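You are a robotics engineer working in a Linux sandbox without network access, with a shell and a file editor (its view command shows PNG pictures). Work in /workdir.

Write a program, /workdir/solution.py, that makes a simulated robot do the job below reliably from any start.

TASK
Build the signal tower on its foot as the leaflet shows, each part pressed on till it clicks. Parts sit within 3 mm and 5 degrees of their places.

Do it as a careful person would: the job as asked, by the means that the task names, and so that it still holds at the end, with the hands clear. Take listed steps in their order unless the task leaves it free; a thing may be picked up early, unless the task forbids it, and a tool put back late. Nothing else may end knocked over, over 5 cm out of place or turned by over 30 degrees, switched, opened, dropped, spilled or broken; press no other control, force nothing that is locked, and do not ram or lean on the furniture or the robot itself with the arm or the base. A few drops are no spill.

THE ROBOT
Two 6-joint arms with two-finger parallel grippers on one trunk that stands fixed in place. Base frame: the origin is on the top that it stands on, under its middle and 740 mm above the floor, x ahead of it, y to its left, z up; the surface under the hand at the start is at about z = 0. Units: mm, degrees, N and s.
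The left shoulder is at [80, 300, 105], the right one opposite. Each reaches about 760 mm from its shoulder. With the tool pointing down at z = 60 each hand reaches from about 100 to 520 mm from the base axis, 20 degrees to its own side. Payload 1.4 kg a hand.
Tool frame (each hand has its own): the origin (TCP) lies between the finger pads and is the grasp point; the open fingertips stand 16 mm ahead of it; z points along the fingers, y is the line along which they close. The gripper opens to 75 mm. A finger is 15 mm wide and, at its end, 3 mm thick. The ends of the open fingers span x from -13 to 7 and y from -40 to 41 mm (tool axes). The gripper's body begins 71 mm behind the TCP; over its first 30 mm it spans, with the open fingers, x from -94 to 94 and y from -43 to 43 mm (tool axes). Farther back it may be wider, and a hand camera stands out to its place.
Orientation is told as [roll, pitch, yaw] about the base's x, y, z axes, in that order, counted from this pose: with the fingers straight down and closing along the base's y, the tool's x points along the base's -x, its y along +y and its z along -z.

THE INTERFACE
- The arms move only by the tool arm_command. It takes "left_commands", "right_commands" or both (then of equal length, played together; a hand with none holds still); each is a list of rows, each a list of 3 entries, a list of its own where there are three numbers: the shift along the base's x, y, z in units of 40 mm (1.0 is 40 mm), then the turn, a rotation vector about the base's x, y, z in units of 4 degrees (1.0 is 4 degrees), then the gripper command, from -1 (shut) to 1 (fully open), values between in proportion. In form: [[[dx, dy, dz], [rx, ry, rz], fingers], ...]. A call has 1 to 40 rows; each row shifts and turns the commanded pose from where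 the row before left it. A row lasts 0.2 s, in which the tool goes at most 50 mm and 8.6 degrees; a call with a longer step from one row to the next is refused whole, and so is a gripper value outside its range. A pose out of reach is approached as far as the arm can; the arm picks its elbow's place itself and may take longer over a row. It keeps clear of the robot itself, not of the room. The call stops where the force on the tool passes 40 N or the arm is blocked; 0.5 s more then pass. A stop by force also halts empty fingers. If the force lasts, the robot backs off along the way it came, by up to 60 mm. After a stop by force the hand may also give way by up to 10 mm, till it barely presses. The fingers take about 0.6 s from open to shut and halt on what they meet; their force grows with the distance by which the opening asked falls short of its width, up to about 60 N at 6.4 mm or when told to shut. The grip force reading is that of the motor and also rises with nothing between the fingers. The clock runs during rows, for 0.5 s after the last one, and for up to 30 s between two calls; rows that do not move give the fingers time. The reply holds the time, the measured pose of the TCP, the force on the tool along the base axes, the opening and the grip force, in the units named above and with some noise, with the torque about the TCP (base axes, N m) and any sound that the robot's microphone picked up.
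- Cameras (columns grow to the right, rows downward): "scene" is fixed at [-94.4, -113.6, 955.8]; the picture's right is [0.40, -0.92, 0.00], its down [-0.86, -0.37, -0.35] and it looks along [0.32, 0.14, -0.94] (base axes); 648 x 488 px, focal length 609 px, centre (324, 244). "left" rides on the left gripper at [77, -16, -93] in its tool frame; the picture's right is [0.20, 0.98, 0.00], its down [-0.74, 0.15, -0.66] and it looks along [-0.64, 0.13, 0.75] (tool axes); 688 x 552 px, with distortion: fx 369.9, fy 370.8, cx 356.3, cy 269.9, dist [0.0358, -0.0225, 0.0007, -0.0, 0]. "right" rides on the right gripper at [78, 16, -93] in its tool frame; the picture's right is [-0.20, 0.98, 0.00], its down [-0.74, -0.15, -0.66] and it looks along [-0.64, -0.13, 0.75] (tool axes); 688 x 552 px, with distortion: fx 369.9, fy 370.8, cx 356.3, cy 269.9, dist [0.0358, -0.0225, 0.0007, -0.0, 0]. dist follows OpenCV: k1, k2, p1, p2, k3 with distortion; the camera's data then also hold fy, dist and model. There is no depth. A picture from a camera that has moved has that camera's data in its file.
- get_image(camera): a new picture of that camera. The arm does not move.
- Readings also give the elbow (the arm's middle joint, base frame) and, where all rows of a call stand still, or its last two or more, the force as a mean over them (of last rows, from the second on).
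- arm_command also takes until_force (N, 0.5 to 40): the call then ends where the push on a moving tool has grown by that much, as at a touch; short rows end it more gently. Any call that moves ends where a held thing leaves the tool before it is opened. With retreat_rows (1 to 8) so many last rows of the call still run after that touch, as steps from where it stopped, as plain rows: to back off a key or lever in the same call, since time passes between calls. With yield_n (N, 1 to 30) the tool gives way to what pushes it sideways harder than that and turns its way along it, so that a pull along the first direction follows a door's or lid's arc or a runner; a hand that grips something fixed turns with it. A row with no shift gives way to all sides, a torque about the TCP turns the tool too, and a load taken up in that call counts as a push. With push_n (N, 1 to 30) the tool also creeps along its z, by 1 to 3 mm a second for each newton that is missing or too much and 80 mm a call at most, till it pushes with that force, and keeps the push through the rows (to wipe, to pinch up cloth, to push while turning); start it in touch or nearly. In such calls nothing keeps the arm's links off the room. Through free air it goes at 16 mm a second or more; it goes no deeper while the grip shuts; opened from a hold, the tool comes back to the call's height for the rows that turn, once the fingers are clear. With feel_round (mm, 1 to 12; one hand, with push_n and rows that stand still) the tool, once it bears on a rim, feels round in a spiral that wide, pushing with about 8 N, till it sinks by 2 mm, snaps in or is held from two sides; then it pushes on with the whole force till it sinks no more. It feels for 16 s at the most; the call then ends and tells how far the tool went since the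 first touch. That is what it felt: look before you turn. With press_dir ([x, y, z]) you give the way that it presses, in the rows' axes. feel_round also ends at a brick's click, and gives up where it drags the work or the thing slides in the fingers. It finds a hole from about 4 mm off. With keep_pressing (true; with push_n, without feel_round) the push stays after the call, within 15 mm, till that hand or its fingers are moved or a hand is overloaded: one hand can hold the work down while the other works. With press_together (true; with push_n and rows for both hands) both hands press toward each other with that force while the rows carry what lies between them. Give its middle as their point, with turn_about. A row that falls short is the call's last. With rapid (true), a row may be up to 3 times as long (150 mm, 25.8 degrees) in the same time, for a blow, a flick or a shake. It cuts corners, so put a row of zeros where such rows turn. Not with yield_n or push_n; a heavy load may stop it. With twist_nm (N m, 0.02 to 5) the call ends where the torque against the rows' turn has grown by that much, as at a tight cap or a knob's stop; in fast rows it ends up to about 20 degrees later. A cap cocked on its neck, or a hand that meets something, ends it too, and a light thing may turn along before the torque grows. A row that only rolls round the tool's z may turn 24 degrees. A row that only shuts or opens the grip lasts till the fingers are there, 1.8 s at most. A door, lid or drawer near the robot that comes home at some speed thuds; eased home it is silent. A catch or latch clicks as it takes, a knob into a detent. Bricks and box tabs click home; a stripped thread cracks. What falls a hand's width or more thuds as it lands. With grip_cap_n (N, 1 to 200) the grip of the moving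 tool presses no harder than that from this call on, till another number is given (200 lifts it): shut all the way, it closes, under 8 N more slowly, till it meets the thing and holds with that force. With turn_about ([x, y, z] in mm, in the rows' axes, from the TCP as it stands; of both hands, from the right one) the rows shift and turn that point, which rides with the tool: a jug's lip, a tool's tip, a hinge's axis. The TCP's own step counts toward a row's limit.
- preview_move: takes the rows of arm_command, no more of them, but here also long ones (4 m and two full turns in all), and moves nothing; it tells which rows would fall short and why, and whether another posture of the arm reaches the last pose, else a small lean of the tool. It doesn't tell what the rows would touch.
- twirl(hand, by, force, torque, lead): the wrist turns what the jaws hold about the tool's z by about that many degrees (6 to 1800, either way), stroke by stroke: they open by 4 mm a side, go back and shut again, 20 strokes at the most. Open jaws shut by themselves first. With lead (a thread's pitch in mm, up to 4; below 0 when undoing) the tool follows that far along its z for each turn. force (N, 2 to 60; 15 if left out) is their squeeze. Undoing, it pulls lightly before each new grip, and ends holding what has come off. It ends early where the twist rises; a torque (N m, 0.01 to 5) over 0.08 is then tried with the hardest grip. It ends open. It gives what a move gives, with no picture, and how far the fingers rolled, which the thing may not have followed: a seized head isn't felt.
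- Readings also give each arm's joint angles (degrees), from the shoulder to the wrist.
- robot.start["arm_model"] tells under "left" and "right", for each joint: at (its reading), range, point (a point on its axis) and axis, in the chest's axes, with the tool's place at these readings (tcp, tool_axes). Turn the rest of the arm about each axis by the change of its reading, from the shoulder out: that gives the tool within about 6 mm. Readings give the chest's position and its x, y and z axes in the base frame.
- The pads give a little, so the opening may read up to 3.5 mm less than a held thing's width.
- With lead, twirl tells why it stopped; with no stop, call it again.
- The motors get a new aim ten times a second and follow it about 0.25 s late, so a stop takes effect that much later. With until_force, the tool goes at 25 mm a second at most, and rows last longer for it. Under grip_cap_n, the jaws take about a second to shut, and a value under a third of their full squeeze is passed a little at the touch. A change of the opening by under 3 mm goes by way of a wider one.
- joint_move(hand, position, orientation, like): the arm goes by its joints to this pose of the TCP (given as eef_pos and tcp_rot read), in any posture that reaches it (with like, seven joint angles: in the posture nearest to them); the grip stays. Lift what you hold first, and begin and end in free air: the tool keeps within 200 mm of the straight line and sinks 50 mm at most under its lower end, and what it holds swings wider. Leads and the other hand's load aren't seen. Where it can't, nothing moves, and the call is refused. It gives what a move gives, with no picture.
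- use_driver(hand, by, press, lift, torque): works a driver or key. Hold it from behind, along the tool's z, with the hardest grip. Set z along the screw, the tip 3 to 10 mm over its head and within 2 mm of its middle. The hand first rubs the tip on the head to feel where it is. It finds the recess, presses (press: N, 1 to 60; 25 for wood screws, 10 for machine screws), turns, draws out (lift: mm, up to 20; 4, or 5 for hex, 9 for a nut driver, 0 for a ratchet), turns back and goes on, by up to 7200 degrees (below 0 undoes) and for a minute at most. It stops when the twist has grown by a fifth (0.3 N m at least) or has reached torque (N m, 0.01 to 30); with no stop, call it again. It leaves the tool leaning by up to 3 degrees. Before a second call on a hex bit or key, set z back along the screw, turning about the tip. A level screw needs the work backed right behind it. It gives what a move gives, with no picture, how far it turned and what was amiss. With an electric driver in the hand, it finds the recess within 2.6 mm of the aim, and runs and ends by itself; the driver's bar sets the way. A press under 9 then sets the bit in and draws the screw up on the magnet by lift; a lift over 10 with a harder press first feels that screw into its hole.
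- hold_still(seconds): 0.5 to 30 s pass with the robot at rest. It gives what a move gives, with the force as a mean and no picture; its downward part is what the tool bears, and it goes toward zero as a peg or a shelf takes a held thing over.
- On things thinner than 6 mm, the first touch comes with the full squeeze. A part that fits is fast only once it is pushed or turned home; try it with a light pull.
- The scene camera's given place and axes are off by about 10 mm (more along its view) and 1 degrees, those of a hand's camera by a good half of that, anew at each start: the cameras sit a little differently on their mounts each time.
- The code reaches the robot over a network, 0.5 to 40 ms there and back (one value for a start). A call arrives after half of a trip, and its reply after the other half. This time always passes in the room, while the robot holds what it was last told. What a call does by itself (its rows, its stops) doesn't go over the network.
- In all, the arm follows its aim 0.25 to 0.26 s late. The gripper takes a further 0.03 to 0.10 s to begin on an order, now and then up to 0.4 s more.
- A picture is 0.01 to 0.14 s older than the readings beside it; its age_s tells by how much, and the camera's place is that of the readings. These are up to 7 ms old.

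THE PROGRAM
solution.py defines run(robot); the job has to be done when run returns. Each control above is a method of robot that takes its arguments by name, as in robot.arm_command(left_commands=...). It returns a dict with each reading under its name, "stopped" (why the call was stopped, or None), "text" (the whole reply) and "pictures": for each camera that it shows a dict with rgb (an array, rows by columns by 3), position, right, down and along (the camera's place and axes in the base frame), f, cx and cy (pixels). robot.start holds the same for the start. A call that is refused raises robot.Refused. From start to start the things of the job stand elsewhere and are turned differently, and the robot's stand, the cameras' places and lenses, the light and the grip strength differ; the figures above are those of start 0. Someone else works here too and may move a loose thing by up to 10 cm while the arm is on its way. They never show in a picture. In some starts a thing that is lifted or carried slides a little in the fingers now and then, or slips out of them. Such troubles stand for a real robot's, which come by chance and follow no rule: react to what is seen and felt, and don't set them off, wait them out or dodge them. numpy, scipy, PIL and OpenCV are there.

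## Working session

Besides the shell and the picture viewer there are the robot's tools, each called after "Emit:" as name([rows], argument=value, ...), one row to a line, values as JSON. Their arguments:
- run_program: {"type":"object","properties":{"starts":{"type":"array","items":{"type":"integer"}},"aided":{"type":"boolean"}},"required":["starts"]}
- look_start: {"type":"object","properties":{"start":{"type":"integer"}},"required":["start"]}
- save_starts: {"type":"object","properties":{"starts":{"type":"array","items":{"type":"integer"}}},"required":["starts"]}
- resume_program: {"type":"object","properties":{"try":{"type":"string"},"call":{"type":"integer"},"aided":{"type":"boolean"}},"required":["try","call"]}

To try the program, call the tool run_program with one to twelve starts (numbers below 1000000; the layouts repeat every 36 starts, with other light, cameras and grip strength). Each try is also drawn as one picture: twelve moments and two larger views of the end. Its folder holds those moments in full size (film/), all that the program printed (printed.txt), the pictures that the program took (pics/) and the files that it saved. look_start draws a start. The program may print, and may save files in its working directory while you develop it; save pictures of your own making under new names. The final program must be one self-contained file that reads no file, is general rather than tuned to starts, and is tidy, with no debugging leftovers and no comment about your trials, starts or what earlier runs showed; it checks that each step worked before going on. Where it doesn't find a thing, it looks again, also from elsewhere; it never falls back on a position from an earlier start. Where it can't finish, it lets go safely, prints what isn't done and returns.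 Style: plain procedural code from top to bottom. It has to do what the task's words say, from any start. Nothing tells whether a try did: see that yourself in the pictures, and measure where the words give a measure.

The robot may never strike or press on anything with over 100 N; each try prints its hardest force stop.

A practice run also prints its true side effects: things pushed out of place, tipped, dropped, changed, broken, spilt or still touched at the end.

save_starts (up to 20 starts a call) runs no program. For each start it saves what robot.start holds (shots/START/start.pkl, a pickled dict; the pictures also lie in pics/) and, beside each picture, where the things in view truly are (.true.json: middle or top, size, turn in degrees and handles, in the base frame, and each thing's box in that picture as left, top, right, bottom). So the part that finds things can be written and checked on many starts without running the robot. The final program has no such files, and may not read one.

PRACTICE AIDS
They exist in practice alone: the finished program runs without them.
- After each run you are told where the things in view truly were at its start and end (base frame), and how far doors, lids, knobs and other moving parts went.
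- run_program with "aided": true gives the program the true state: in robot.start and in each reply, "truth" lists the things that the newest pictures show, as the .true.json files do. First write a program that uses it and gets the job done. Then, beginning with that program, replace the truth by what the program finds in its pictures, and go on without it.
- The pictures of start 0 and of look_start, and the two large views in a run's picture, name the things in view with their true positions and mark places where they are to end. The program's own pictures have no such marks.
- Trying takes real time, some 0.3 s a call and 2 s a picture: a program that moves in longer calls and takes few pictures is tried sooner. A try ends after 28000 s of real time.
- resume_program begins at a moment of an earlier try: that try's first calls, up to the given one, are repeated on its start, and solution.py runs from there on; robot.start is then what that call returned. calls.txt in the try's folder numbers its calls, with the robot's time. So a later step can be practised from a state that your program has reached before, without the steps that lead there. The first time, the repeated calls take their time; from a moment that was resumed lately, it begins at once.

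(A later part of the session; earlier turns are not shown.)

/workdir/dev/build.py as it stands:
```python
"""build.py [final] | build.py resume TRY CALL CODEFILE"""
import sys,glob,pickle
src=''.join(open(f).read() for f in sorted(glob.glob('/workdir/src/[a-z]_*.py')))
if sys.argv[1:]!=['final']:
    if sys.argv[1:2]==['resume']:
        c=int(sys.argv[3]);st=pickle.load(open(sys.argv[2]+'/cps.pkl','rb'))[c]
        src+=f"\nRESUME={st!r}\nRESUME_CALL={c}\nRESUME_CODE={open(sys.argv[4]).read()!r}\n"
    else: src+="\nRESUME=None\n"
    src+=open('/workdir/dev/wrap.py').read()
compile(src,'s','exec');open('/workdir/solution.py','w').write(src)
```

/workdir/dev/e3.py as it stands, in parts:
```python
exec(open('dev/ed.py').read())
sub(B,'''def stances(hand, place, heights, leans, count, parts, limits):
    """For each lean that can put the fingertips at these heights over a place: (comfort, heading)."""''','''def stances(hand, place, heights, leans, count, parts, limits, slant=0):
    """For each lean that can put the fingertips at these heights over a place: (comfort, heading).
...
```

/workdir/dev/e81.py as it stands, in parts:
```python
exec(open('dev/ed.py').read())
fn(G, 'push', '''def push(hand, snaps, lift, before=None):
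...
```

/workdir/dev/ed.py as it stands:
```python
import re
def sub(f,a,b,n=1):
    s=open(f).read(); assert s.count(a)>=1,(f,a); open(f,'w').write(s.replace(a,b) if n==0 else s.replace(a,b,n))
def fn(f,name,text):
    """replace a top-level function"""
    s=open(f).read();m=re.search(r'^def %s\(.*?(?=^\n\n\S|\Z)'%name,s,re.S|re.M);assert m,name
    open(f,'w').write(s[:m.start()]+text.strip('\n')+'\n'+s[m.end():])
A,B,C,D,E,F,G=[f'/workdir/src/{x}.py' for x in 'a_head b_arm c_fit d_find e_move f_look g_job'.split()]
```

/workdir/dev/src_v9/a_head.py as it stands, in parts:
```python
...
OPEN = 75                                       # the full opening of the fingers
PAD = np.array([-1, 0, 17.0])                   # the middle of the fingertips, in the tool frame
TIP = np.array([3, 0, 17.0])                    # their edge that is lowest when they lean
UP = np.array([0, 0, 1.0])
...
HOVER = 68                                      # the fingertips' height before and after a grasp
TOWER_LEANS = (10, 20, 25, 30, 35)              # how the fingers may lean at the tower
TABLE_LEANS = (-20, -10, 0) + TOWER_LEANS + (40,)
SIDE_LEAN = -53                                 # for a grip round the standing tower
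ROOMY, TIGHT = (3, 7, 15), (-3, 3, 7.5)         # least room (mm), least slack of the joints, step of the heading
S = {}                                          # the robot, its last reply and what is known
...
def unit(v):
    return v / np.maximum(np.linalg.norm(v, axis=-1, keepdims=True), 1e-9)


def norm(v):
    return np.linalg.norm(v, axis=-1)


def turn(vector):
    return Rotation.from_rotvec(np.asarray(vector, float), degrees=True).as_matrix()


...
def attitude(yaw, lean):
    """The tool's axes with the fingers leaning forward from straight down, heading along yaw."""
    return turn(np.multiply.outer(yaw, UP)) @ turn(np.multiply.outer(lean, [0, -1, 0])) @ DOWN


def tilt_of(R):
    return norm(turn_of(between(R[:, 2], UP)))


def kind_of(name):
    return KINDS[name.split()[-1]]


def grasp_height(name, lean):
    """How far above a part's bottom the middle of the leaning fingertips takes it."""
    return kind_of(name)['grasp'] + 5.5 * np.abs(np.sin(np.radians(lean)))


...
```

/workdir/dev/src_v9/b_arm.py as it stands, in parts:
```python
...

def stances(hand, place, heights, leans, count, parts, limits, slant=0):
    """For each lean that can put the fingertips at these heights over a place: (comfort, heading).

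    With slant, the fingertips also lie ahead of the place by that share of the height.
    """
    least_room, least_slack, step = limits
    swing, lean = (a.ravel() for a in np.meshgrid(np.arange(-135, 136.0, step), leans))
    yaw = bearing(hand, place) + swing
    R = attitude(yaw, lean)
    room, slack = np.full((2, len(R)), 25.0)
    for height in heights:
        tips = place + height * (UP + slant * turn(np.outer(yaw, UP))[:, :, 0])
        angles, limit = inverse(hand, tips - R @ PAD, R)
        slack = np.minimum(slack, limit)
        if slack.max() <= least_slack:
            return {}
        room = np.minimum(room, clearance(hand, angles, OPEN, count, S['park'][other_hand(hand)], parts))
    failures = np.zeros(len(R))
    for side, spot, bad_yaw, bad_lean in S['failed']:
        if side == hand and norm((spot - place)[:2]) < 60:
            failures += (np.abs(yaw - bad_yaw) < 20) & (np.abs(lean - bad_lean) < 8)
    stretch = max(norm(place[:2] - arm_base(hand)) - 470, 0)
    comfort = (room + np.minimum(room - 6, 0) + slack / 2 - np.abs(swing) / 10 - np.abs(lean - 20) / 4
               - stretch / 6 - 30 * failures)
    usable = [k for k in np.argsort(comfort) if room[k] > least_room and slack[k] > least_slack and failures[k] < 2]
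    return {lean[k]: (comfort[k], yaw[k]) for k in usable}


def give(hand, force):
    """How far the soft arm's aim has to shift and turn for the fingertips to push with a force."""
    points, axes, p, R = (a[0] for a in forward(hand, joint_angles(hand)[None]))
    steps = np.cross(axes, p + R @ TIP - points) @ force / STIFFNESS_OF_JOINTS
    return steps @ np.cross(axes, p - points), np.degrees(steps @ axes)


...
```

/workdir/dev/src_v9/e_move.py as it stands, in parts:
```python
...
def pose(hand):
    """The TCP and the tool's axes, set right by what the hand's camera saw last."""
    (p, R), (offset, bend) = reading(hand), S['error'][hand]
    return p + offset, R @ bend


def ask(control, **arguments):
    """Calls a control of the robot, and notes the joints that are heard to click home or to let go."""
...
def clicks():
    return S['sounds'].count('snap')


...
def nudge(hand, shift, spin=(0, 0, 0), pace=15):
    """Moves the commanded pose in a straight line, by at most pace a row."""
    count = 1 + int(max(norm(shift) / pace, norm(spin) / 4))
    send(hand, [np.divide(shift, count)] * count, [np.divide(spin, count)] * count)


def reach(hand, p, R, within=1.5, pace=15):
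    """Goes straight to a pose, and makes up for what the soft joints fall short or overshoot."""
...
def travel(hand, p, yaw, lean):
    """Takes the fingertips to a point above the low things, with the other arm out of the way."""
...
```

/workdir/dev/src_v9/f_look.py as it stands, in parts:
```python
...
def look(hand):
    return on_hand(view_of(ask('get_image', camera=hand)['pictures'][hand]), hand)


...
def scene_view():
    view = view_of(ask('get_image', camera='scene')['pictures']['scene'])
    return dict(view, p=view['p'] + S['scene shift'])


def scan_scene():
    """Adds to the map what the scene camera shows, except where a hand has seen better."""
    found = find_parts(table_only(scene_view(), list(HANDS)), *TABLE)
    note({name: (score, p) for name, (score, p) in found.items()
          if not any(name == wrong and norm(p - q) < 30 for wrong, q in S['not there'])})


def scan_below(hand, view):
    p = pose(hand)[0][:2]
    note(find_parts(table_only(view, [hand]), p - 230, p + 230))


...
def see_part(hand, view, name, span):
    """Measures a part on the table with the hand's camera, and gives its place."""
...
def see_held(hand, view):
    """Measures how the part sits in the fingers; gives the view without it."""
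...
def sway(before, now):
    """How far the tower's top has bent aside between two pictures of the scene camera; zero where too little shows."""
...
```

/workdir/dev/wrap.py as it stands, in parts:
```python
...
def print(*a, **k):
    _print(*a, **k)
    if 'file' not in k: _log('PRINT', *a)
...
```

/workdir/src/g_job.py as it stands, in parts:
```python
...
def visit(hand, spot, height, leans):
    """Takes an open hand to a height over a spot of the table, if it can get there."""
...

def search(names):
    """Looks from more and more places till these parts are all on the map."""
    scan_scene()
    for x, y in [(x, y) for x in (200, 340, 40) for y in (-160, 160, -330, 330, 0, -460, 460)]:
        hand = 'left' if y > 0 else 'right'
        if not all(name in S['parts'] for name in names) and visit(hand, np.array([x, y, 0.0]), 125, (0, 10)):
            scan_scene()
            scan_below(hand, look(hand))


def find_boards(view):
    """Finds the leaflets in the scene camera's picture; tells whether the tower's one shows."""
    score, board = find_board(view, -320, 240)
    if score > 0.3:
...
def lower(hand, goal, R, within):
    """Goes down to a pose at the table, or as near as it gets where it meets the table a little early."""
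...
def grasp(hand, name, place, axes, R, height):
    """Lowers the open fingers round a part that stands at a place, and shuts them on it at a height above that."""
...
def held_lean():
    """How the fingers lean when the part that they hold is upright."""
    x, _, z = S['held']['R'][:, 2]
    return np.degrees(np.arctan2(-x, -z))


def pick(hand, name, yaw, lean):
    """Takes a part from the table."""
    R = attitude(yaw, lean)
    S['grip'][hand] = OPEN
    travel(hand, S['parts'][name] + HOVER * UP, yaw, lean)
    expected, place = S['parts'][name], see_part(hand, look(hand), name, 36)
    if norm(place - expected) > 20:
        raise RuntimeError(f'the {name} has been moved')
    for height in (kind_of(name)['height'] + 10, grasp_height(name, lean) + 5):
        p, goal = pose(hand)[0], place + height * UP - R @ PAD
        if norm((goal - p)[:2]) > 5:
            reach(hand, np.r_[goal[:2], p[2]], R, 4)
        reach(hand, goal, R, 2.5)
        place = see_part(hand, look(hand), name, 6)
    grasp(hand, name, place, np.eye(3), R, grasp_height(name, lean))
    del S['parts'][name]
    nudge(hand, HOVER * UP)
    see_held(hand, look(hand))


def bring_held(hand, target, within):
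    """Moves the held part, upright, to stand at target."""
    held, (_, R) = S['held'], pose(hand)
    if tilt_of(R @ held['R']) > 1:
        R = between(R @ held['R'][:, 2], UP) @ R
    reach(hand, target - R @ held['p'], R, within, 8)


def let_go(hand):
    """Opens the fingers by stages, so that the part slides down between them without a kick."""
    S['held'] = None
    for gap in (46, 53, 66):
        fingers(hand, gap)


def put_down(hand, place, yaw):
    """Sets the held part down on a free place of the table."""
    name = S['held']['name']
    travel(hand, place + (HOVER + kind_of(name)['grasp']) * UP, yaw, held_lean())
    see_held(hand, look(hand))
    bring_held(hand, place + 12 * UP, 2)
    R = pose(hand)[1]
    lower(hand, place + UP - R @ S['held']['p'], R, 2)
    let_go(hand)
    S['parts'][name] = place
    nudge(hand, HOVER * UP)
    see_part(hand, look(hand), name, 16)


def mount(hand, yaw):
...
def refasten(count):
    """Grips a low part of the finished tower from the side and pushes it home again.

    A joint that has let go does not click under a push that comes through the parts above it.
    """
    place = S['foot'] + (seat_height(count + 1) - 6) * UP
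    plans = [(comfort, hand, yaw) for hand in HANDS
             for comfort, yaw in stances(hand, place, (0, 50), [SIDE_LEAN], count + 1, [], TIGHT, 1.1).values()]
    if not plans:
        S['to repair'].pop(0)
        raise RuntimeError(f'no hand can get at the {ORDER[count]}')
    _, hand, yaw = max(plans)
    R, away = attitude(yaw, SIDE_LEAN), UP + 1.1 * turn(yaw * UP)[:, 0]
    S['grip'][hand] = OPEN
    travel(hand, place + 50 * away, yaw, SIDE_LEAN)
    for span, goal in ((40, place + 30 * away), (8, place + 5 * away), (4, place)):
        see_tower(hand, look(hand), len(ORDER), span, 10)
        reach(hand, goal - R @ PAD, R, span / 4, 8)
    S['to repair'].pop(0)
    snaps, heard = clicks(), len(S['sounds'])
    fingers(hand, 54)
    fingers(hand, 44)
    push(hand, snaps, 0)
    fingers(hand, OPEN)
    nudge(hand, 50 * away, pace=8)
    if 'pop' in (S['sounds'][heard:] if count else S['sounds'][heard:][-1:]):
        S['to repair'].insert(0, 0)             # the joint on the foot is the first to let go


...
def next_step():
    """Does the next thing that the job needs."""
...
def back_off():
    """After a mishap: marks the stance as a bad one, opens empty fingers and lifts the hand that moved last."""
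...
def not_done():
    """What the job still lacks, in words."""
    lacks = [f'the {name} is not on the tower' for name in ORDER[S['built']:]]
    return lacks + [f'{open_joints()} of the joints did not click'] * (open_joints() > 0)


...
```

```bash
cd /workdir; for v in 6 7 8; do echo "=== v$v"; python3 - <<E
import re
s=open('dev/src_v$v/g_job.py').read()
for n in ('push','press'):
    m=re.search(r'^def %s\(.*?(?=^\n\n\S|\Z)'%n,s,re.S|re.M)
    print(m.group(0) if m else None)
E
done; cat dev/t81.py; python3 dev/t81.py 062 | tail -45
```

```text
=== v6
def push(hand, most, snaps):
    """Pushes down with the fingertips till more than so many joints have clicked, and eases off again.

    The aim goes just the way that the arm yields, so that the tower gets no push from the side.
    """
    (_, shift, spin), (p, R) = give(hand), pose(hand)
    start, depth = p + R @ TIP, 0
    while depth < most and clicks() == snaps:
        p, R = pose(hand)
        if norm((p + R @ TIP - start)[:2]) > 8 or S['reply'][hand + '_force'][2] > 17:
            break
        nudge(hand, -2 * shift, -2 * spin, 2)
        depth += 2
    nudge(hand, depth * shift + max(-1.5, 6 - depth) * UP, depth * spin, 2)

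def press(hand, top):
    """Presses on the tower's top with the fingertips."""
    R, touch, snaps = pose(hand)[1], top + 2.5 * unit(give(hand)[0] * [1, 1, 0]) + 1.5 * UP, clicks()
    reach(hand, touch + 3.5 * UP - R @ TIP, R, 1.2, 4)
    nudge(hand, (touch - R @ TIP - pose(hand)[0]) * UP, pace=2)
    push(hand, 26, snaps)
    nudge(hand, 12 * UP, pace=4)

=== v7
def push(hand, newtons, steps, snaps, before=None):
    """Pushes down with the fingertips, harder by steps, till more than so many joints have clicked; then eases off.

    A push from the side would open the joints below. So the aim goes just the way that the arm yields,
    and with a picture from before the touch it is steered against the tower's sway.
    """
    p, R = pose(hand)
    start, drag, shift, spin = p + R @ TIP, R[:, 2] * [0.3, 0.3, 0], np.zeros(3), np.zeros(3)
    for _ in range(steps):
        p, R = pose(hand)
        if clicks() > snaps or norm((p + R @ TIP - start)[:2]) > 8 or S['reply'][hand + '_force'][2] > 17:
            break
        aside = np.clip(drag - 0.7 * sway(before), -0.6, 0.6) if before else 0
        step, roll = give(hand, aside - newtons * UP)
        nudge(hand, step, roll, 2)
        shift, spin = shift + step, spin + roll
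    nudge(hand, max(-1.5, 6 + shift[2]) * UP - shift, -spin, 2)

def press(hand, top):
    """Presses on the tower's top with the fingertips."""
    R, snaps = pose(hand)[1], clicks()
    touch = top + 1.5 * UP - R @ TIP - 2.5 * unit(R[:, 0] * [1, 1, 0])
    reach(hand, touch + 3.5 * UP, R, 1.2, 4)
    before = without_robot(scene_view(), HANDS, 1.1)
    nudge(hand, (touch - pose(hand)[0]) * UP, pace=2)
    push(hand, 1, 22, snaps, before)
    nudge(hand, 12 * UP, pace=4)

=== v8
def push(hand, newtons, steps, snaps, before=None):
    """Pushes down with the fingertips, harder by steps, till more than so many joints have clicked; then eases off.

    A push from the side would open the joints below. So the aim goes just the way that the arm yields,
    and with a picture from before the touch it is steered against the tower's sway.
    """
    p, R = pose(hand)
    start, drag, shift, spin = p + R @ TIP, R[:, 2] * [0.3, 0.3, 0], np.zeros(3), np.zeros(3)
    for _ in range(steps):
        if before:                              # a call for a picture tells no sounds, so all must be at rest by then
            S['reply'] = ask('hold_still', seconds=0.5)
        p, R = pose(hand)
        if clicks() > snaps or norm((p + R @ TIP - start)[:2]) > 8 or S['reply'][hand + '_force'][2] > 17:
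            break
        aside = np.clip(drag - 0.7 * sway(before, scene_view()), -0.6, 0.6) if before else 0
        step, roll = give(hand, aside - newtons * UP)
        nudge(hand, step, roll, 4)
        shift, spin = shift + step, spin + roll
    nudge(hand, max(-1.5, 6 + shift[2]) * UP - shift, -spin, 2)

def press(hand, name, top):
    """Presses on the tower's top with the fingertips. The cap needs the most force, on the longest lever."""
    R, snaps = pose(hand)[1], clicks()
    touch = top + 1.5 * UP - R @ TIP - 2.5 * unit(R[:, 0] * [1, 1, 0])
    reach(hand, touch + 3.5 * UP, R, 1.2, 4)
    before = without_robot(scene_view(), HANDS, 1.1) if name.endswith('cap') else None
    newtons, steps = (1, 22) if before else (3, 7)
    nudge(hand, (touch - pose(hand)[0]) * UP, pace=2)
    push(hand, newtons, steps, snaps, before)
    nudge(hand, 12 * UP, pace=4)

import sys,re,json,glob,numpy as np
# per press on parts 5-8: motion of the reading (forward, side, up) in the touch and in each step up to the click
for pre in sys.argv[1:]:
  rows=[]
  for r in sorted(glob.glob(f'runs/{pre}_*')):
    on=False;seq=[]
    for l in open(r+'/log.txt'):
        if 'STEP built' in l:
            if on and 6<=b<=8: rows.append((r[-3:],b,hand,pitch,seq,pop))
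            on=False;b=int(l.split()[3])
        m=re.match(r'\[\d+\] PRESS (\w)',l)
        if m: on=True;hand=m[1];seq=[];pop=False;k=None;done=False
        if on and 'PUSH' in l: seq=seq[-2:]
        if on and ' mv ' in l:
            m=re.search(r'> (\S+) (\S+) F (\S+) g \S+(.*)',l);p,a,f=(np.array(json.loads(m[i])) for i in (1,2,3))
            pop|='pop' in m[4]
            if not done: seq.append((p,a,f));pitch=-a[1]
            if 'snap' in m[4]: done=True
  T=[]
  for s,b,h,pitch,seq,pop in rows:
    y=np.radians(seq[-1][1][2]);M=np.array([[np.cos(y),np.sin(y),0],[-np.sin(y),np.cos(y),0],[0,0,1]])
    P=np.array([M@q[0] for q in seq]);d=np.diff(P,axis=0)
    T.append((pop,pitch,len(d),*d[-1],*(P[-1]-P[min(1,len(P)-1)])))
    if pop: print(pre,s,b,h,round(pitch),' '.join(str(np.round(x,1).tolist()).replace(' ','') for x in d))
  T=np.array(T)
  for k in (0,1):
    q=T[T[:,0]==k]
    if len(q): print(pre,'pop' if k else 'ok ',len(q),'mean',q[:,1:].mean(0).round(1),'sd',q[:,1:].std(0).round(1))
062 292 8 r 31 [-0.4,-0.8,-2.9] [-1.6,0.5,-0.9] [-0.5,-0.3,-0.4] [-0.6,-0.0,-1.2]
062 302 6 r 20 [0.3,-0.1,-0.2] [-1.6,-0.1,-2.8] [-2.1,0.9,-0.8] [-0.6,-0.4,-1.4]
062 308 7 r 19 [0.1,0.7,-2.3] [-1.1,-0.1,-0.9] [-1.5,0.1,-0.7] [-1.6,-0.9,-1.4]
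062 310 6 r 30 [0.4,0.9,-4.1] [-0.4,-0.8,0.0] [-0.9,-0.1,-0.7] [-1.3,-0.2,-0.7]
062 311 6 r 20 [0.4,0.6,-2.1] [-1.3,-0.8,-1.3] [-1.7,-0.0,-1.0] [-3.3,-0.9,-1.2]
062 312 7 r 34 [0.3,0.1,-4.1] [-0.2,0.1,-0.6] [-0.9,-0.0,0.0] [-0.5,-0.1,-0.7] [-2.9,-0.2,-1.1]
062 314 8 r 18 [-0.7,0.1,-3.8] [-0.9,-0.3,-0.8] [-1.9,-0.1,-1.2]
062 ok  26 mean [25.   3.3 -1.4 -0.  -1.1 -2.5 -0.1 -1.9] sd [6.3 0.9 0.8 0.5 0.2 1.5 0.7 0.7]
062 pop 7 mean [24.7  4.  -1.8 -0.4 -1.2 -3.9 -0.5 -2.8] sd [6.2 0.5 1.  0.3 0.2 1.2 0.7 1.1]
```

```bash
cd /workdir; python3 dev/t81.py 047 053 061 | tail -45; python3 - <<E
import re
s=open('dev/src_v6/b_arm.py').read()
print(re.search(r'^def give\(.*?(?=^\n\n\S|\Z)',s,re.S|re.M).group(0))
E
ls runs | cut -c1-3 | sort | uniq -c | awk '$1>3'
```

```text
047 247 8 r 20 [0.8,-0.5,-2.4] [-1.7,-0.2,-1.4] [-1.5,-0.4,-0.3] [-3.5,0.2,-1.0]
047 ok  35 mean [28.3  3.  -1.2 -0.2 -1.2 -1.7 -0.1 -1.6] sd [6.1 0.7 0.8 0.6 0.7 1.1 0.7 0.6]
047 pop 1 mean [20.4  4.  -3.5  0.2 -1.  -6.7 -0.4 -2.7] sd [0. 0. 0. 0. 0. 0. 0. 0.]
053 253 6 r 29 [1.7,0.6,-5.5]
053 254 7 r 24 [1.5,0.6,-3.4] [-0.3,-0.2,0.1] [0.4,-0.1,-0.4] [-0.1,-0.4,-0.1] [0.3,0.3,-0.7]
053 259 6 l 28 [1.3,0.5,-4.9] [-0.1,0.3,-0.1] [-0.6,-0.2,-0.8]
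053 ok  30 mean [28.4  4.7 -0.5  0.  -1.  -1.  -0.1 -1.5] sd [5.  1.8 0.7 0.5 0.6 0.9 0.7 0.6]
053 pop 3 mean [27.2  3.   0.5  0.2 -2.3 -0.1 -0.1 -0.7] sd [2.2 1.6 1.  0.3 2.2 0.5 0.2 0.5]
061 264 7 r 31 [2.4,-0.4,-4.1] [-1.3,0.3,-1.5]
061 266 7 r 34 [-0.4,0.0,-2.3] [-2.3,0.0,-1.0] [-0.5,-0.7,-1.5]
061 272 8 l 31 [0.4,-0.4,-2.5] [-2.2,-0.7,-0.8] [-3.1,0.4,-2.0]
061 274 7 r 20 [-0.0,0.9,-4.8] [-0.2,0.1,-0.4] [-1.8,-0.4,-1.4]
061 284 8 l 36 [0.9,-0.8,-2.6] [-3.9,0.9,-1.7]
061 286 7 l 34 [0.1,0.0,-2.4] [-1.7,-0.4,-1.5] [-1.8,0.8,-1.6]
061 287 6 l 26 [1.8,-0.0,-4.5] [-0.7,-0.3,-1.4]
061 316 6 r 35 [0.8,-0.2,-1.3] [-1.7,-0.4,-1.3] [-0.7,0.5,-1.7]
061 ok  28 mean [25.7  2.4 -1.6 -0.1 -1.5 -2.2  0.  -1.6] sd [6.1 0.6 1.  0.6 0.7 1.2 0.7 0.6]
061 pop 8 mean [31.   2.6 -1.7  0.2 -1.6 -2.7  0.  -2.2] sd [5.2 0.5 1.1 0.5 0.2 1.4 0.5 0.7]
def give(hand):
    """How the soft arm yields to a push from below its fingertips: the fingertips' shift, the TCP's, and the turn."""
    points, axes, p, R = (a[0] for a in forward(hand, joint_angles(hand)[None]))
    J = np.cross(axes, p + R @ TIP - points)
    steps = J[:, 2] / STIFFNESS_OF_JOINTS
    steps /= steps @ J[:, 2]
    return steps @ J, steps @ np.cross(axes, p - points), np.degrees(steps @ axes)

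      6 022
     12 039
     12 042
     12 047
     12 053
     12 061
     12 062
```

```bash
cd /workdir; grep -n "STIFF\|^TIP\|TOWER_LEANS =" dev/src_v6/*.py dev/src_v7/*.py src/*.py | cut -c1-170; diff <(cat dev/src_v6/g_job.py) src/g_job.py | head -220
```

```text
dev/src_v6/a_head.py:50:STIFFNESS_OF_JOINTS = np.array([40, 40, 40, 1, 1, 1])
dev/src_v6/a_head.py:55:TIP = np.array([3, 0, 17.0])                    # their edge that is lowest when they lean
dev/src_v6/a_head.py:61:TOWER_LEANS = (10, 20, 25, 30, 35)              # how the fingers may lean at the tower
dev/src_v6/b_arm.py:152:    steps = J[:, 2] / STIFFNESS_OF_JOINTS
dev/src_v7/a_head.py:50:STIFFNESS_OF_JOINTS = 9000 * np.array([40, 40, 40, 1, 1, 1])        # N mm / rad
dev/src_v7/a_head.py:55:TIP = np.array([3, 0, 17.0])                    # their edge that is lowest when they lean
dev/src_v7/a_head.py:61:TOWER_LEANS = (10, 20, 25, 30, 35)              # how the fingers may lean at the tower
dev/src_v7/b_arm.py:154:    steps = np.cross(axes, p + R @ TIP - points) @ force / STIFFNESS_OF_JOINTS
src/a_head.py:50:STIFFNESS_OF_JOINTS = 9000 * np.array([40, 40, 40, 1, 1, 1])        # N mm / rad
src/a_head.py:55:TIP = np.array([3, 0, 17.0])                    # their edge that is lowest when they lean
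src/a_head.py:61:TOWER_LEANS = (10, 20, 25, 30, 35)              # how the fingers may lean at the tower
src/b_arm.py:154:    steps = np.cross(axes, p + R @ TIP - points) @ force / STIFFNESS_OF_JOINTS
69a70
>         S['failed'] = []
250c251
<     view, (p, R) = look(hand), pose(hand)
---
>     view = look(hand)
256,258c257
<     see_tower(hand, without_part(view, ORDER[count], fit), count, 8)
<     p_new, R_new = pose(hand)
<     return p_new + R_new @ R.T @ (fit['p'] - p), R_new @ R.T @ fit['R']
---
>     return fit['p'], fit['R']
261,262c260,261
< def push(hand, most, snaps):
<     """Pushes down with the fingertips till more than so many joints have clicked, and eases off again.
---
> def push(hand, snaps, lift, before=None):
>     """Pushes down with the fingertips, harder by steps, till more than so many joints have clicked; then eases off.
264c263,264
<     The aim goes just the way that the arm yields, so that the tower gets no push from the side.
---
>     A push from the side would open the joints below. So the aim goes just the way that the arm yields,
>     and with a picture from before the touch it is steered against the tower's sway.
266,270c266,271
<     (_, shift, spin), (p, R) = give(hand), pose(hand)
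<     start, depth = p + R @ TIP, 0
<     while depth < most and clicks() == snaps:
<         p, R = pose(hand)
<         if norm((p + R @ TIP - start)[:2]) > 8 or S['reply'][hand + '_force'][2] > 17:
---
>     (start, R), shift, spin = pose(hand), np.zeros(3), np.zeros(3)
>     newtons, steps = (1, 22) if before else (2 / give(hand, UP)[0][2], 13)
>     for _ in range(steps):
>         if before:                              # a call for a picture tells no sounds, so all must be at rest by then
>             S['reply'] = ask('hold_still', seconds=0.5)
>         if clicks() > snaps or norm((pose(hand)[0] - start)[:2]) > 8 or S['reply'][hand + '_force'][2] > 17:
272,274c273,277
<         nudge(hand, -2 * shift, -2 * spin, 2)
<         depth += 2
<     nudge(hand, depth * shift + max(-1.5, 6 - depth) * UP, depth * spin, 2)
---
>         aside = np.clip(R[:, 2] * [0.3, 0.3, 0] - 0.7 * sway(before, scene_view()), -0.6, 0.6) if before else 0
>         step, roll = give(hand, aside - newtons * UP)
>         nudge(hand, step, roll, 4)
>         shift, spin = shift + step, spin + roll
>     nudge(hand, np.r_[(pose(hand)[0] - start)[:2], max(-1.5, lift + shift[2])] - shift, -spin, 2)
277,282c280,287
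< def press(hand, top):
<     """Presses on the tower's top with the fingertips."""
<     R, touch, snaps = pose(hand)[1], top + 2.5 * unit(give(hand)[0] * [1, 1, 0]) + 1.5 * UP, clicks()
<     reach(hand, touch + 3.5 * UP - R @ TIP, R, 1.2, 4)
<     nudge(hand, (touch - R @ TIP - pose(hand)[0]) * UP, pace=2)
<     push(hand, 26, snaps)
---
> def press(hand, name, top):
>     """Presses on the tower's top with the fingertips. The cap needs the most force, on the longest lever."""
>     R, snaps = pose(hand)[1], clicks()
>     touch = top + 2 * UP - R @ TIP - 3 * unit(R[:, 0] * [1, 1, 0])
>     reach(hand, touch + 3 * UP, R, 1.2, 4)
>     before = without_robot(scene_view(), HANDS, 1.1) if name.endswith('cap') else None
>     nudge(hand, (touch - pose(hand)[0]) * UP, pace=2)
>     push(hand, snaps, 6, before)
308c313
<     push(hand, 20, snaps)
---
>     push(hand, snaps, 0)
315,323c320,322
< def fasten(hand):
<     """Presses the part that was put on last till it clicks; takes it up again if it sits askew or will not click."""
<     count, name = S['built'] - 1, ORDER[S['built'] - 1]
<     place, axes = see_top(hand, 33 if name.endswith('lens') else 0)
<     off = place - S['foot'] - seat_height(count) * UP
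<     if S['presses'] < 2 and tilt_of(axes) < 5 and norm(off[:2]) < 4.5 and off[2] < 8:
<         S['presses'] += 1
<         press(hand, place + kind_of(name)['height'] * axes[:, 2])
<         return
---
> def retake(hand, name, place, axes):
>     """Lifts the part that was put on last off the tower again."""
>     count, height = ORDER.index(name), 0.6 * kind_of(name)['rise']
325c324
<     (p, R), height = pose(hand), 0.6 * kind_of(name)['rise']
---
>     p, R = pose(hand)
330c329,344
<     raise RuntimeError(f'the {name} did not sit right')
---
> 
> 
> def fasten(hand):
>     """Presses the part that was put on last till it clicks; takes it up again if it does not sit on its seat."""
>     count, name = S['built'] - 1, ORDER[S['built'] - 1]
>     place, axes = see_top(hand, 33 if name.endswith('lens') else 0)
>     off = place - S['foot'] - seat_height(count) * UP
>     if tilt_of(axes) > 5 or norm(off[:2]) > 6 or off[2] > (7 if S['presses'] < 2 else 3.7):
>         retake(hand, name, place, axes)
>         raise RuntimeError(f'the {name} did not sit right')
>     if S['presses'] < 3:
>         S['presses'] += 1
>         press(hand, name, place + kind_of(name)['height'] * axes[:, 2])
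>     else:
>         print(f'no click was heard from the {name}, but it has been pressed hard and sits on its seat')
>         S.update(awaited=0, unheard=S['unheard'] + 1)
334c348
<     return S['built'] - clicks() + S['sounds'].count('pop')
---
>     return S['built'] - clicks() - S['unheard'] + S['sounds'].count('pop')
341a356
>         S['failed'] = []
412c427
<               'surveyed': False, 'built': 0, 'sounds': [], 'awaited': 0, 'to repair': [],
---
>               'surveyed': False, 'built': 0, 'sounds': [], 'awaited': 0, 'unheard': 0, 'to repair': [],
434c449
<     print('not done: ' + '; '.join(not_done()) if not_done() else 'the tower is built, and every joint has clicked')
---
>     print('not done: ' + '; '.join(not_done()) if not_done() else 'the tower is built')
```

```bash
cd /workdir; python3 - <<'E'
exec(open('dev/ed.py').read())
sub(A,"TABLE_LEANS = (-20, -10, 0) +","TABLE_LEANS = (-40, -30, -20, -10, 0) +")
sub(G,"""        S['failed'] = []
        raise RuntimeError(f'no hand can get at the {left[0]}')""","""        S['failed'] = []
        del S['parts'][left[0]]
        raise RuntimeError(f'no hand can get at the {left[0]}')""")
fn(G,'push','''
def push(hand, snaps, lift, drag=0, before=None):
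    """Pushes down with the fingertips, harder by steps, till more than so many joints have clicked; then eases off.

    A push from the side would open the joints below. So the aim goes just the way that the arm yields,
    and with a picture from before the touch it is steered against the tower's sway.
    """
    (start, R), shift, spin = pose(hand), np.zeros(3), np.zeros(3)
    newtons, steps = (1, 22) if before else (1.75 / give(hand, UP)[0][2], 15)
    for _ in range(steps):
        if before:                              # a call for a picture tells no sounds, so all must be at rest by then
            S['reply'] = ask('hold_still', seconds=0.5)
        if clicks() > snaps or norm((pose(hand)[0] - start)[:2]) > 8 or S['reply'][hand + '_force'][2] > 17:
            break
        aside = R[:, 2] * [drag, drag, 0] - (0.7 * sway(before, scene_view()) if before else 0)
        step, roll = give(hand, newtons * (np.clip(aside, -0.6, 0.6) - UP))
        nudge(hand, step, roll, 2)
        shift, spin = shift + step, spin + roll
    nudge(hand, np.r_[(pose(hand)[0] - start)[:2], max(-1.5, lift + shift[2])] - shift, -spin, 2)
''')
sub(G,"touch = top + 2 * UP - R @ TIP - 3 * unit(R[:, 0] * [1, 1, 0])\n    reach(hand, touch + 3 * UP,","touch = top + 1.75 * UP - R @ TIP - 2.75 * unit(R[:, 0] * [1, 1, 0])\n    reach(hand, touch + 3.25 * UP,")
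sub(G,"push(hand, snaps, 6, before)","push(hand, snaps, 6, 0.3, before)")
E
cat > dev/r30.py <<'E'
def steps(n):
    for _ in range(n):
        if not not_done(): break
        try: next_step()
        except RuntimeError as t: print(t); back_off()
steps(9)
E
python3 dev/build.py resume runs/062_start300 45 dev/r30.py
```

```text
(no output)
```

Emit:
resume_program(try="062_start300", call=45, aided=true)

```text
start 300: the program ran to its end; ended at 425 s after 240 calls; force stops 0; side effects: none; picture: runs/063_start300/film.png
truly, at the start (base frame, mm): black terminal base middle [185.0, 224.0, 15.0], turned -148.0 degrees; green lamp unit middle [137.0, -241.0, 19.0], turned 2.0 degrees; green lens middle [-1.0, 141.0, 19.0], turned 143.0 degrees; yellow lamp unit middle [279.0, 221.0, 19.0], turned -100.0 degrees; yellow lens middle [350.0, -174.0, 19.0], turned 56.0 degrees; red lamp unit middle [118.0, -34.0, 19.0], turned 70.0 degrees; red lens middle [261.0, -203.0, 19.0], turned -89.0 degrees; grey buzzer middle [104.0, -120.0, 14.0], turned 159.0 degrees; white top cap middle [280.0, 83.0, 9.0], turned -134.0 degrees; orange finger pin middle [270.0, 355.0, 24.0], turned -90.0 degrees; orange finger pin middle [270.0, 395.0, 24.0], turned -90.0 degrees; brass air fitting middle [175.0, 458.0, 20.0], turned -90.0 degrees; leaflet middle [528.0, -24.0, 133.0], turned -87.0 degrees; leaflet middle [499.0, 620.0, 133.0], turned -90.0 degrees
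truly, at the end (base frame, mm): black terminal base middle [230.0, -80.0, 41.0], turned 131.0 degrees; green lamp unit middle [142.0, -317.0, 19.0], turned 5.0 degrees; green lens middle [-1.0, 141.0, 19.0], turned 143.0 degrees; yellow lamp unit middle [279.0, 221.0, 19.0], turned -100.0 degrees; yellow lens middle [350.0, -174.0, 19.0], turned 56.0 degrees; red lamp unit middle [118.0, -34.0, 19.0], turned 70.0 degrees; red lens middle [261.0, -203.0, 19.0], turned -89.0 degrees; grey buzzer middle [104.0, -120.0, 14.0], turned 159.0 degrees; white top cap middle [280.0, 83.0, 9.0], turned -134.0 degrees; brass air fitting middle [175.0, 458.0, 20.0], turned -90.0 degrees; brass air fitting middle [175.0, 412.0, 20.0], turned -90.0 degrees; orange finger pin middle [270.0, 435.0, 24.0], turned -90.0 degrees; orange finger pin middle [270.0, 475.0, 24.0], turned -90.0 degrees; orange finger pin middle [270.0, 395.0, 24.0], turned -90.0 degrees; orange finger pin middle [270.0, 355.0, 24.0], turned -90.0 degrees; blue gripper unit middle [181.0, 785.0, 25.0], turned -82.0 degrees
the green lamp is not where it was
[51] right hand out of reach, approached as far as the arm can: row 6 (row 6: joint 4 at its end (1 is at the shoulder); short by 4.0 mm and 0.0 degrees)
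[53] right hand out of reach, approached as far as the arm can: row 8 (row 8: the arm would meet the robot's body; short by 5.0 mm and 1.0 degrees)
the right arm stopped: out of reach
[55] right hand out of reach, approached as far as the arm can: row 1 (row 1: the arm would meet the robot's body; short by 8.0 mm and 0.0 degrees)
[57] right hand out of reach, approached as far as the arm can: row 6 (row 6: the arm would meet the robot's body; short by 5.0 mm and 1.0 degrees)
the right arm stopped: out of reach
[59] right hand out of reach, approached as far as the arm can: row 1 (row 1: the arm would meet the robot's body; short by 8.0 mm and 0.0 degrees)
[61] right hand out of reach, approached as far as the arm can: row 5 (row 5: the arm would meet the robot's body; short by 7.0 mm and 0.0 degrees)
the right arm stopped: out of reach
[63] right hand out of reach, approached as far as the arm can: row 1 (row 1: the arm would meet the robot's body; short by 7.0 mm and 0.0 degrees)
[65] right hand out of reach, approached as far as the arm can: row 7 (row 7: the arm would meet the robot's body; short by 4.0 mm and 2.0 degrees)
the right arm stopped: out of reach
[67] right hand out of reach, approached as far as the arm can: row 1 (row 1: the arm would meet the robot's body; short by 9.0 mm and 0.0 degrees)
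no hand can get at the green lamp
[70] right hand out of reach, approached as far as the arm can: row 1 (row 1: the arm would meet the robot's body; short by 9.0 mm and 0.0 degrees)
the green lamp does not show anywhere
the green lamp does not show anywhere
the green lamp does not show anywhere
END built 1 snaps 1 pops 0 calls 285 pics 118 real 522 cpu 88
```

```bash
cd /workdir; W=200 dev/lg 063_start300 45 100 'locate' | head -110
```

```text
[45] STEP built 1 snaps 1 pops 0
[45] SEARCH ['green lamp']
[46]    pic scene
[46] PICK right green lamp -8.5 -10
[46] TRAVEL right [139.4,-241.1,68.0] -8.5 -10
[46] PARK left
[47]    mv l 20 [23.7,458.4,97.2] > [258.6,373.8,191.1] [0.2,-19.9,19.9] F [1.8,0.8,1.5] g 0.0
[48]    mv r 7 [-128.0,65.5,-103.6] > [141.3,-233.2,88.0] [-0.9,9.5,-8.0] F [-0.7,-0.7,-0.6] g 75.0
[49]    pic right ('black ter', [230.0, -80.0, 41.0], 26.0, 0)
[49] PRINT the green lamp is not where it was
[49] BACK_OFF
[50]    mv r 3 [0.0,0.0,0.0] > [141.4,-233.0,88.1] [-0.9,9.5,-8.0] F [-0.8,-1.0,-0.9] g 75.0
[51]    mv r 6 [0.0,0.0,50.0] > [141.6,-232.9,132.5] [-0.9,9.5,-8.1] F [-1.3,-0.4,-1.9] g 75.0 right hand out of reach, approached as far as the arm can: row 6 (row 6: joint 4 at its end (1 is at the 
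[51] PRINT [51] right hand out of reach, approached as far as the arm can: row 6 (row 6: joint 4 at its end (1 is at the shoulder); short by 4.0 mm and 0.0 degrees)
[51] STEP built 1 snaps 1 pops 0
[51] SEARCH ['green lamp']
[52]    pic scene
[52] PICK right green lamp -38.2 -30
[52] TRAVEL right [141.1,-301.0,68.0] -38.2 -30
[52] PARK left
[53]    mv r 8 [6.1,-65.2,-47.4] > [153.9,-298.3,86.4] [-0.9,27.4,-38.4] F [-0.4,-0.3,0.8] g 75.0 right hand out of reach, approached as far as the arm can: row 8 (row 8: the arm would meet the robot'
[53] PRINT [53] right hand out of reach, approached as far as the arm can: row 8 (row 8: the arm would meet the robot's body; short by 5.0 mm and 1.0 degrees)
[53] PRINT the right arm stopped: out of reach
[53] BACK_OFF
[54]    mv r 3 [0.0,0.0,0.0] > [153.8,-298.2,86.4] [-0.9,27.4,-38.4] F [-1.0,-0.2,1.4] g 75.0
[55]    mv r 6 [0.0,0.0,50.0] > [153.8,-298.2,86.4] [-0.9,27.5,-38.4] F [-0.1,0.4,0.2] g 75.0 right hand out of reach, approached as far as the arm can: row 1 (row 1: the arm would meet the robot's bo
[55] PRINT [55] right hand out of reach, approached as far as the arm can: row 1 (row 1: the arm would meet the robot's body; short by 8.0 mm and 0.0 degrees)
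[55] STEP built 1 snaps 1 pops 0
[55] SEARCH ['green lamp']
[56]    pic scene
[56] PICK right green lamp -38.2 -40
[56] TRAVEL right [141.1,-301.0,68.0] -38.2 -40
[56] PARK left
[57]    mv r 6 [-4.1,-1.4,-2.8] > [154.4,-298.1,84.2] [-0.6,38.7,-37.7] F [0.0,1.1,0.4] g 75.0 right hand out of reach, approached as far as the arm can: row 6 (row 6: the arm would meet the robot's b
[57] PRINT [57] right hand out of reach, approached as far as the arm can: row 6 (row 6: the arm would meet the robot's body; short by 5.0 mm and 1.0 degrees)
[57] PRINT the right arm stopped: out of reach
[57] BACK_OFF
[58]    mv r 3 [0.0,0.0,0.0] > [154.5,-297.8,84.3] [-0.6,38.7,-37.6] F [0.1,-0.4,-1.4] g 75.0
[59]    mv r 6 [0.0,0.0,50.0] > [154.5,-297.8,84.3] [-0.6,38.7,-37.6] F [0.9,0.0,-0.2] g 75.0 right hand out of reach, approached as far as the arm can: row 1 (row 1: the arm would meet the robot's bo
[59] PRINT [59] right hand out of reach, approached as far as the arm can: row 1 (row 1: the arm would meet the robot's body; short by 8.0 mm and 0.0 degrees)
[59] STEP built 1 snaps 1 pops 0
[59] SEARCH ['green lamp']
[60]    pic scene
[60] PICK right green lamp -38.2 -30
[60] TRAVEL right [141.1,-301.0,68.0] -38.2 -30
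[60] PARK left
[61]    mv r 5 [-6.8,-0.3,0.8] > [154.1,-297.8,88.6] [-0.6,30.0,-38.1] F [2.4,-0.3,0.5] g 75.0 right hand out of reach, approached as far as the arm can: row 5 (row 5: the arm would meet the robot's b
[61] PRINT [61] right hand out of reach, approached as far as the arm can: row 5 (row 5: the arm would meet the robot's body; short by 7.0 mm and 0.0 degrees)
[61] PRINT the right arm stopped: out of reach
[61] BACK_OFF
[62]    mv r 3 [0.0,0.0,0.0] > [153.8,-297.7,88.6] [-0.6,30.0,-38.2] F [1.4,-0.9,0.6] g 75.0
[63]    mv r 6 [0.0,0.0,50.0] > [153.8,-298.0,88.8] [-0.5,29.8,-38.1] F [0.9,0.5,-0.6] g 75.0 right hand out of reach, approached as far as the arm can: row 1 (row 1: the arm would meet the robot's bo
[63] PRINT [63] right hand out of reach, approached as far as the arm can: row 1 (row 1: the arm would meet the robot's body; short by 7.0 mm and 0.0 degrees)
[63] STEP built 1 snaps 1 pops 0
[63] SEARCH ['green lamp']
[64]    pic scene
[64] PICK right green lamp -38.2 -40
[64] TRAVEL right [141.1,-301.0,68.0] -38.2 -40
[64] PARK left
[65]    mv r 7 [-4.1,-1.6,-5.2] > [153.0,-299.4,82.5] [-1.5,37.0,-37.6] F [0.3,0.4,1.4] g 75.0 right hand out of reach, approached as far as the arm can: row 7 (row 7: the arm would meet the robot's b
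[65] PRINT [65] right hand out of reach, approached as far as the arm can: row 7 (row 7: the arm would meet the robot's body; short by 4.0 mm and 2.0 degrees)
[65] PRINT the right arm stopped: out of reach
[65] BACK_OFF
[66]    mv r 3 [0.0,0.0,0.0] > [153.0,-299.3,82.5] [-1.5,37.0,-37.6] F [0.2,0.9,0.5] g 75.0
[67]    mv r 6 [0.0,0.0,50.0] > [153.0,-299.3,82.5] [-1.5,37.0,-37.6] F [-0.2,0.3,0.6] g 75.0 right hand out of reach, approached as far as the arm can: row 1 (row 1: the arm would meet the robot's bo
[67] PRINT [67] right hand out of reach, approached as far as the arm can: row 1 (row 1: the arm would meet the robot's body; short by 9.0 mm and 0.0 degrees)
[67] STEP built 1 snaps 1 pops 0
[67] SEARCH ['green lamp']
[68]    pic scene
[68] PRINT no hand can get at the green lamp
[68] BACK_OFF
[69]    mv r 3 [0.0,0.0,0.0] > [152.9,-299.3,82.5] [-1.5,37.0,-37.6] F [0.0,0.6,0.1] g 75.0
[70]    mv r 6 [0.0,0.0,50.0] > [152.9,-299.3,82.5] [-1.5,37.0,-37.6] F [-0.5,0.7,0.0] g 75.0 right hand out of reach, approached as far as the arm can: row 1 (row 1: the arm would meet the robot's bo
[70] PRINT [70] right hand out of reach, approached as far as the arm can: row 1 (row 1: the arm would meet the robot's body; short by 9.0 mm and 0.0 degrees)
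[70] STEP built 1 snaps 1 pops 0
[70] SEARCH ['green lamp']
[71]    pic scene
[71] TRAVEL right [200.0,-160.0,125.0] 45.0 10
[71] PARK left
[72]    mv r 17 [44.9,144.2,61.0] > [195.5,-155.3,146.0] [-0.4,-10.0,45.7] F [1.5,1.2,0.6] g 75.0
[73]    pic scene
[74]    pic right ('black ter', [230.0, -80.0, 41.0], 26.0, 0)
[74] TRAVEL left [200.0,160.0,125.0] -45.0 10
[74] PARK right
[75]    mv r 8 [74.5,-144.7,44.0] > [272.0,-299.3,188.1] [-0.1,-20.0,-0.2] F [-1.8,-0.8,-2.6] g 75.0
[76]    mv l 11 [-60.0,-215.8,-47.0] > [198.5,157.4,142.8] [-2.2,-9.1,-44.4] F [-0.8,1.7,-1.4] g 74.8
[77]    pic scene
[78]    pic left ('black ter', [230.0, -80.0, 41.0], 26.0, 0)
[78] TRAVEL right [200.0,-330.0,125.0] -27.1 10
[78] PARK left
[79]    mv l 11 [58.8,214.4,47.2] > [256.5,372.9,188.8] [-0.3,-20.2,20.3] F [0.5,-0.4,-1.9] g 74.8
[80]    mv r 5 [-74.9,-21.4,-44.7] > [196.7,-320.7,146.4] [-0.7,-10.7,-26.2] F [2.0,0.7,0.6] g 75.0
[81]    pic scene
[82]    pic right ('black ter', [230.0, -80.0, 41.0], 26.0, 0)
[82] TRAVEL left [200.0,330.0,125.0] 27.1 10
[82] PARK right
[83]    mv r 5 [73.3,20.7,43.6] > [268.1,-301.2,187.7] [-0.2,-19.5,-0.9] F [-0.7,-0.2,-2.5] g 75.0
[84]    mv l 4 [-59.1,-49.7,-45.2] > [198.1,323.1,144.9] [-2.3,-9.5,26.8] F [0.9,1.1,1.9] g 74.8
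[85]    pic scene
[86]    pic left ('black ter', [230.0, -80.0, 41.0], 26.0, 0)
[86] TRAVEL right [200.0,0.0,125.0] 65.0 10
[86] PARK left
[87]    mv l 4 [59.2,48.7,45.1] > [254.0,370.2,189.6] [0.0,-19.7,20.8] F [-1.3,-1.3,-2.4] g 74.8
[88]    mv r 13 [-69.3,305.2,-44.4] > [197.9,4.3,143.7] [-0.8,-10.9,65.9] F [-0.9,-3.2,-2.8] g 75.0
[89]    pic scene
[90]    pic right ('black ter', [230.0, -80.0, 41.0], 26.0, 0)
[90] TRAVEL right [200.0,-460.0,125.0] -48.8 10
[90] PARK left
[91]    mv r 21 [0.1,-453.7,-0.2] > [201.2,-448.1,142.2] [-0.9,-10.7,-48.2] F [2.1,-1.7,0.4] g 75.0
[92]    pic scene
```

View /workdir/runs/063_start300/film.png

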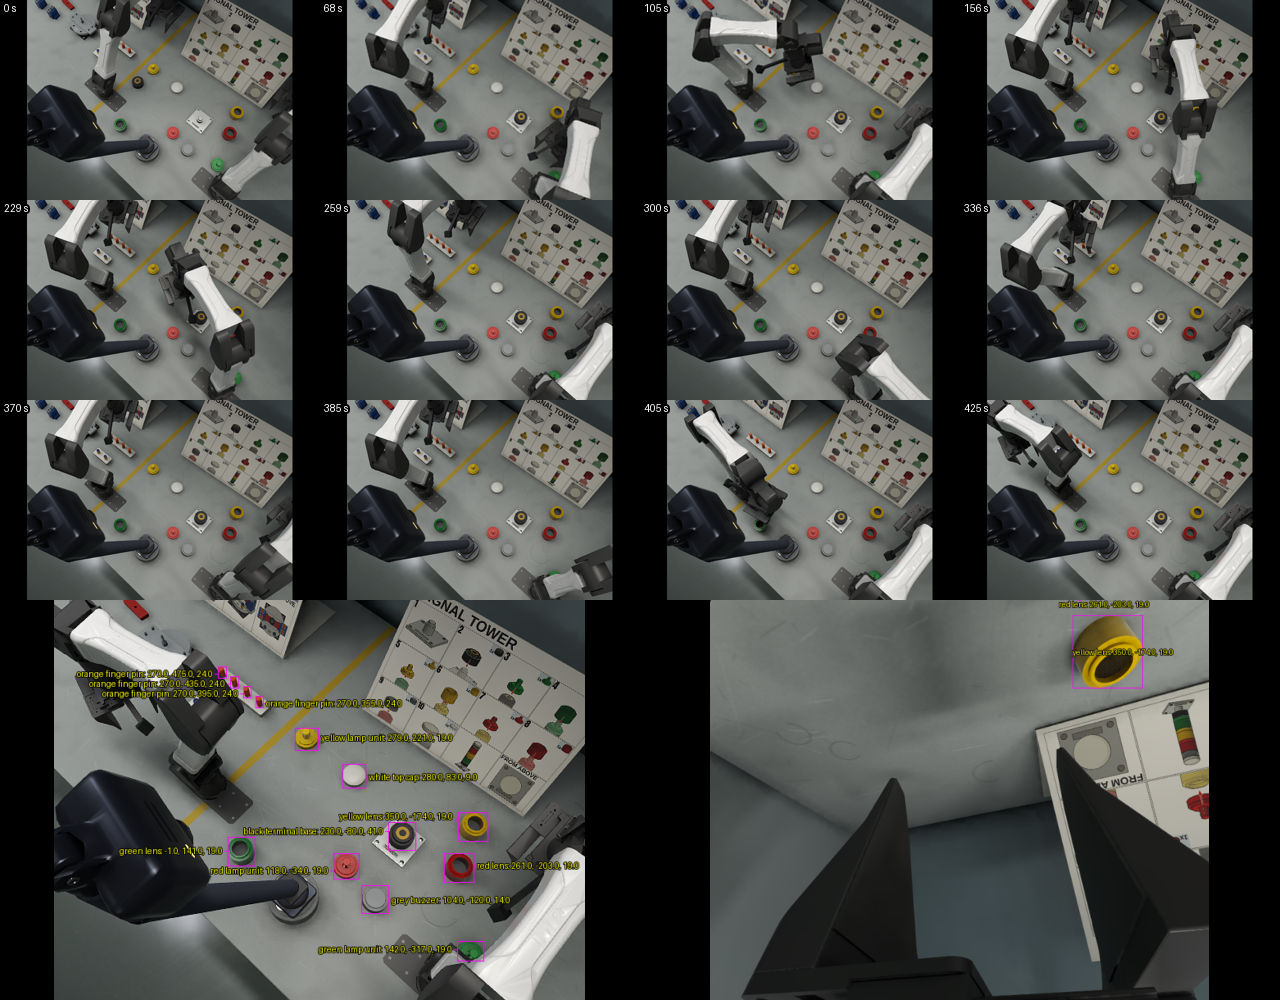

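```bash
cd /workdir; python3 - <<'E'
exec(open('dev/ed.py').read())
sub(A,'''def tilt_of(R):''','''def way_up(yaw, lean):
    """How the fingertips shift for each mm that they rise: straight up, but also forward if they point far back."""
    slant = np.maximum(-20 - np.asarray(lean), 0) / 30
    return UP + slant[..., None] * turn(np.multiply.outer(yaw, UP))[..., 0]


def tilt_of(R):''')
sub(B,'''def stances(hand, place, heights, leans, count, parts, limits, slant=0):
    """For each lean that can put the fingertips at these heights over a place: (comfort, heading).

    With slant, the fingertips also lie ahead of the place by that share of the height.
    """''','''def stances(hand, place, heights, leans, count, parts, limits):
    """For each lean that can take the fingertips through these heights over a place: (comfort, heading)."""''')
sub(B,"tips = place + height * (UP + slant * turn(np.outer(yaw, UP))[:, :, 0])","tips = place + heights[0] * UP + (height - heights[0]) * way_up(yaw, lean)")
sub(G,"[SIDE_LEAN], count + 1, [], TIGHT, 1.1)","[SIDE_LEAN], count + 1, [], TIGHT)")
sub(G,"R, away = attitude(yaw, SIDE_LEAN), UP + 1.1 * turn(yaw * UP)[:, 0]","R, away = attitude(yaw, SIDE_LEAN), way_up(yaw, SIDE_LEAN)")
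fn(G,'pick','''
def pick(hand, name, yaw, lean):
    """Takes a part from the table."""
    R, away, low = attitude(yaw, lean), way_up(yaw, lean), grasp_height(name, lean)
    S['grip'][hand] = OPEN
    travel(hand, S['parts'][name] + low * UP + (HOVER - low) * away, yaw, lean)
    expected, place = S['parts'][name], see_part(hand, look(hand), name, 36)
    if norm(place - expected) > 20:
        raise RuntimeError(f'the {name} has been moved')
    for rise in (kind_of(name)['height'] + 10 - low, 5):
        p, goal = pose(hand)[0], place + low * UP + rise * away - R @ PAD
        over_goal = goal + (p - goal)[2] * away
        if norm(over_goal - p) > 5:
            reach(hand, over_goal, R, 4)
        reach(hand, goal, R, 2.5)
        place = see_part(hand, look(hand), name, 6)
    grasp(hand, name, place, np.eye(3), R, low)
    del S['parts'][name]
    nudge(hand, HOVER * away)
    see_held(hand, look(hand))
''')
fn(G,'put_down','''
def put_down(hand, place, yaw):
    """Sets the held part down on a free place of the table."""
    name, away = S['held']['name'], way_up(yaw, held_lean())
    travel(hand, place + kind_of(name)['grasp'] * UP + HOVER * away, yaw, held_lean())
    see_held(hand, look(hand))
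    bring_held(hand, place + 12 * UP, 2)
    R = pose(hand)[1]
    lower(hand, place + UP - R @ S['held']['p'], R, 2)
    let_go(hand)
    S['parts'][name] = place
    nudge(hand, HOVER * away)
    see_part(hand, look(hand), name, 16)
''')
fn(G,'search','''
def search(names):
    """Looks from more and more places till these parts are all on the map."""
    scan_scene()
    for x, leans in ((200, (0, 10)), (240, (-30, -20)), (340, (0, 10)), (40, (0, 10))):
        for y in (-160, 160, -330, 330, 0, -460, 460):
            if all(name in S['parts'] for name in names):
                return
            hand = 'left' if y > 0 else 'right'
            if visit(hand, np.array([x, y, 0.0]), 125, leans):
                scan_scene()
                scan_below(hand, look(hand))
''')
E
cat > dev/r30.py <<'E'
def steps(n):
    for _ in range(n):
        if not not_done(): break
        try: next_step()
        except RuntimeError as t:
            print(t); back_off()
            if 'no hand' in str(t): break
steps(7)
E
python3 dev/build.py resume runs/062_start300 45 dev/r30.py
```

```text
(no output)
```

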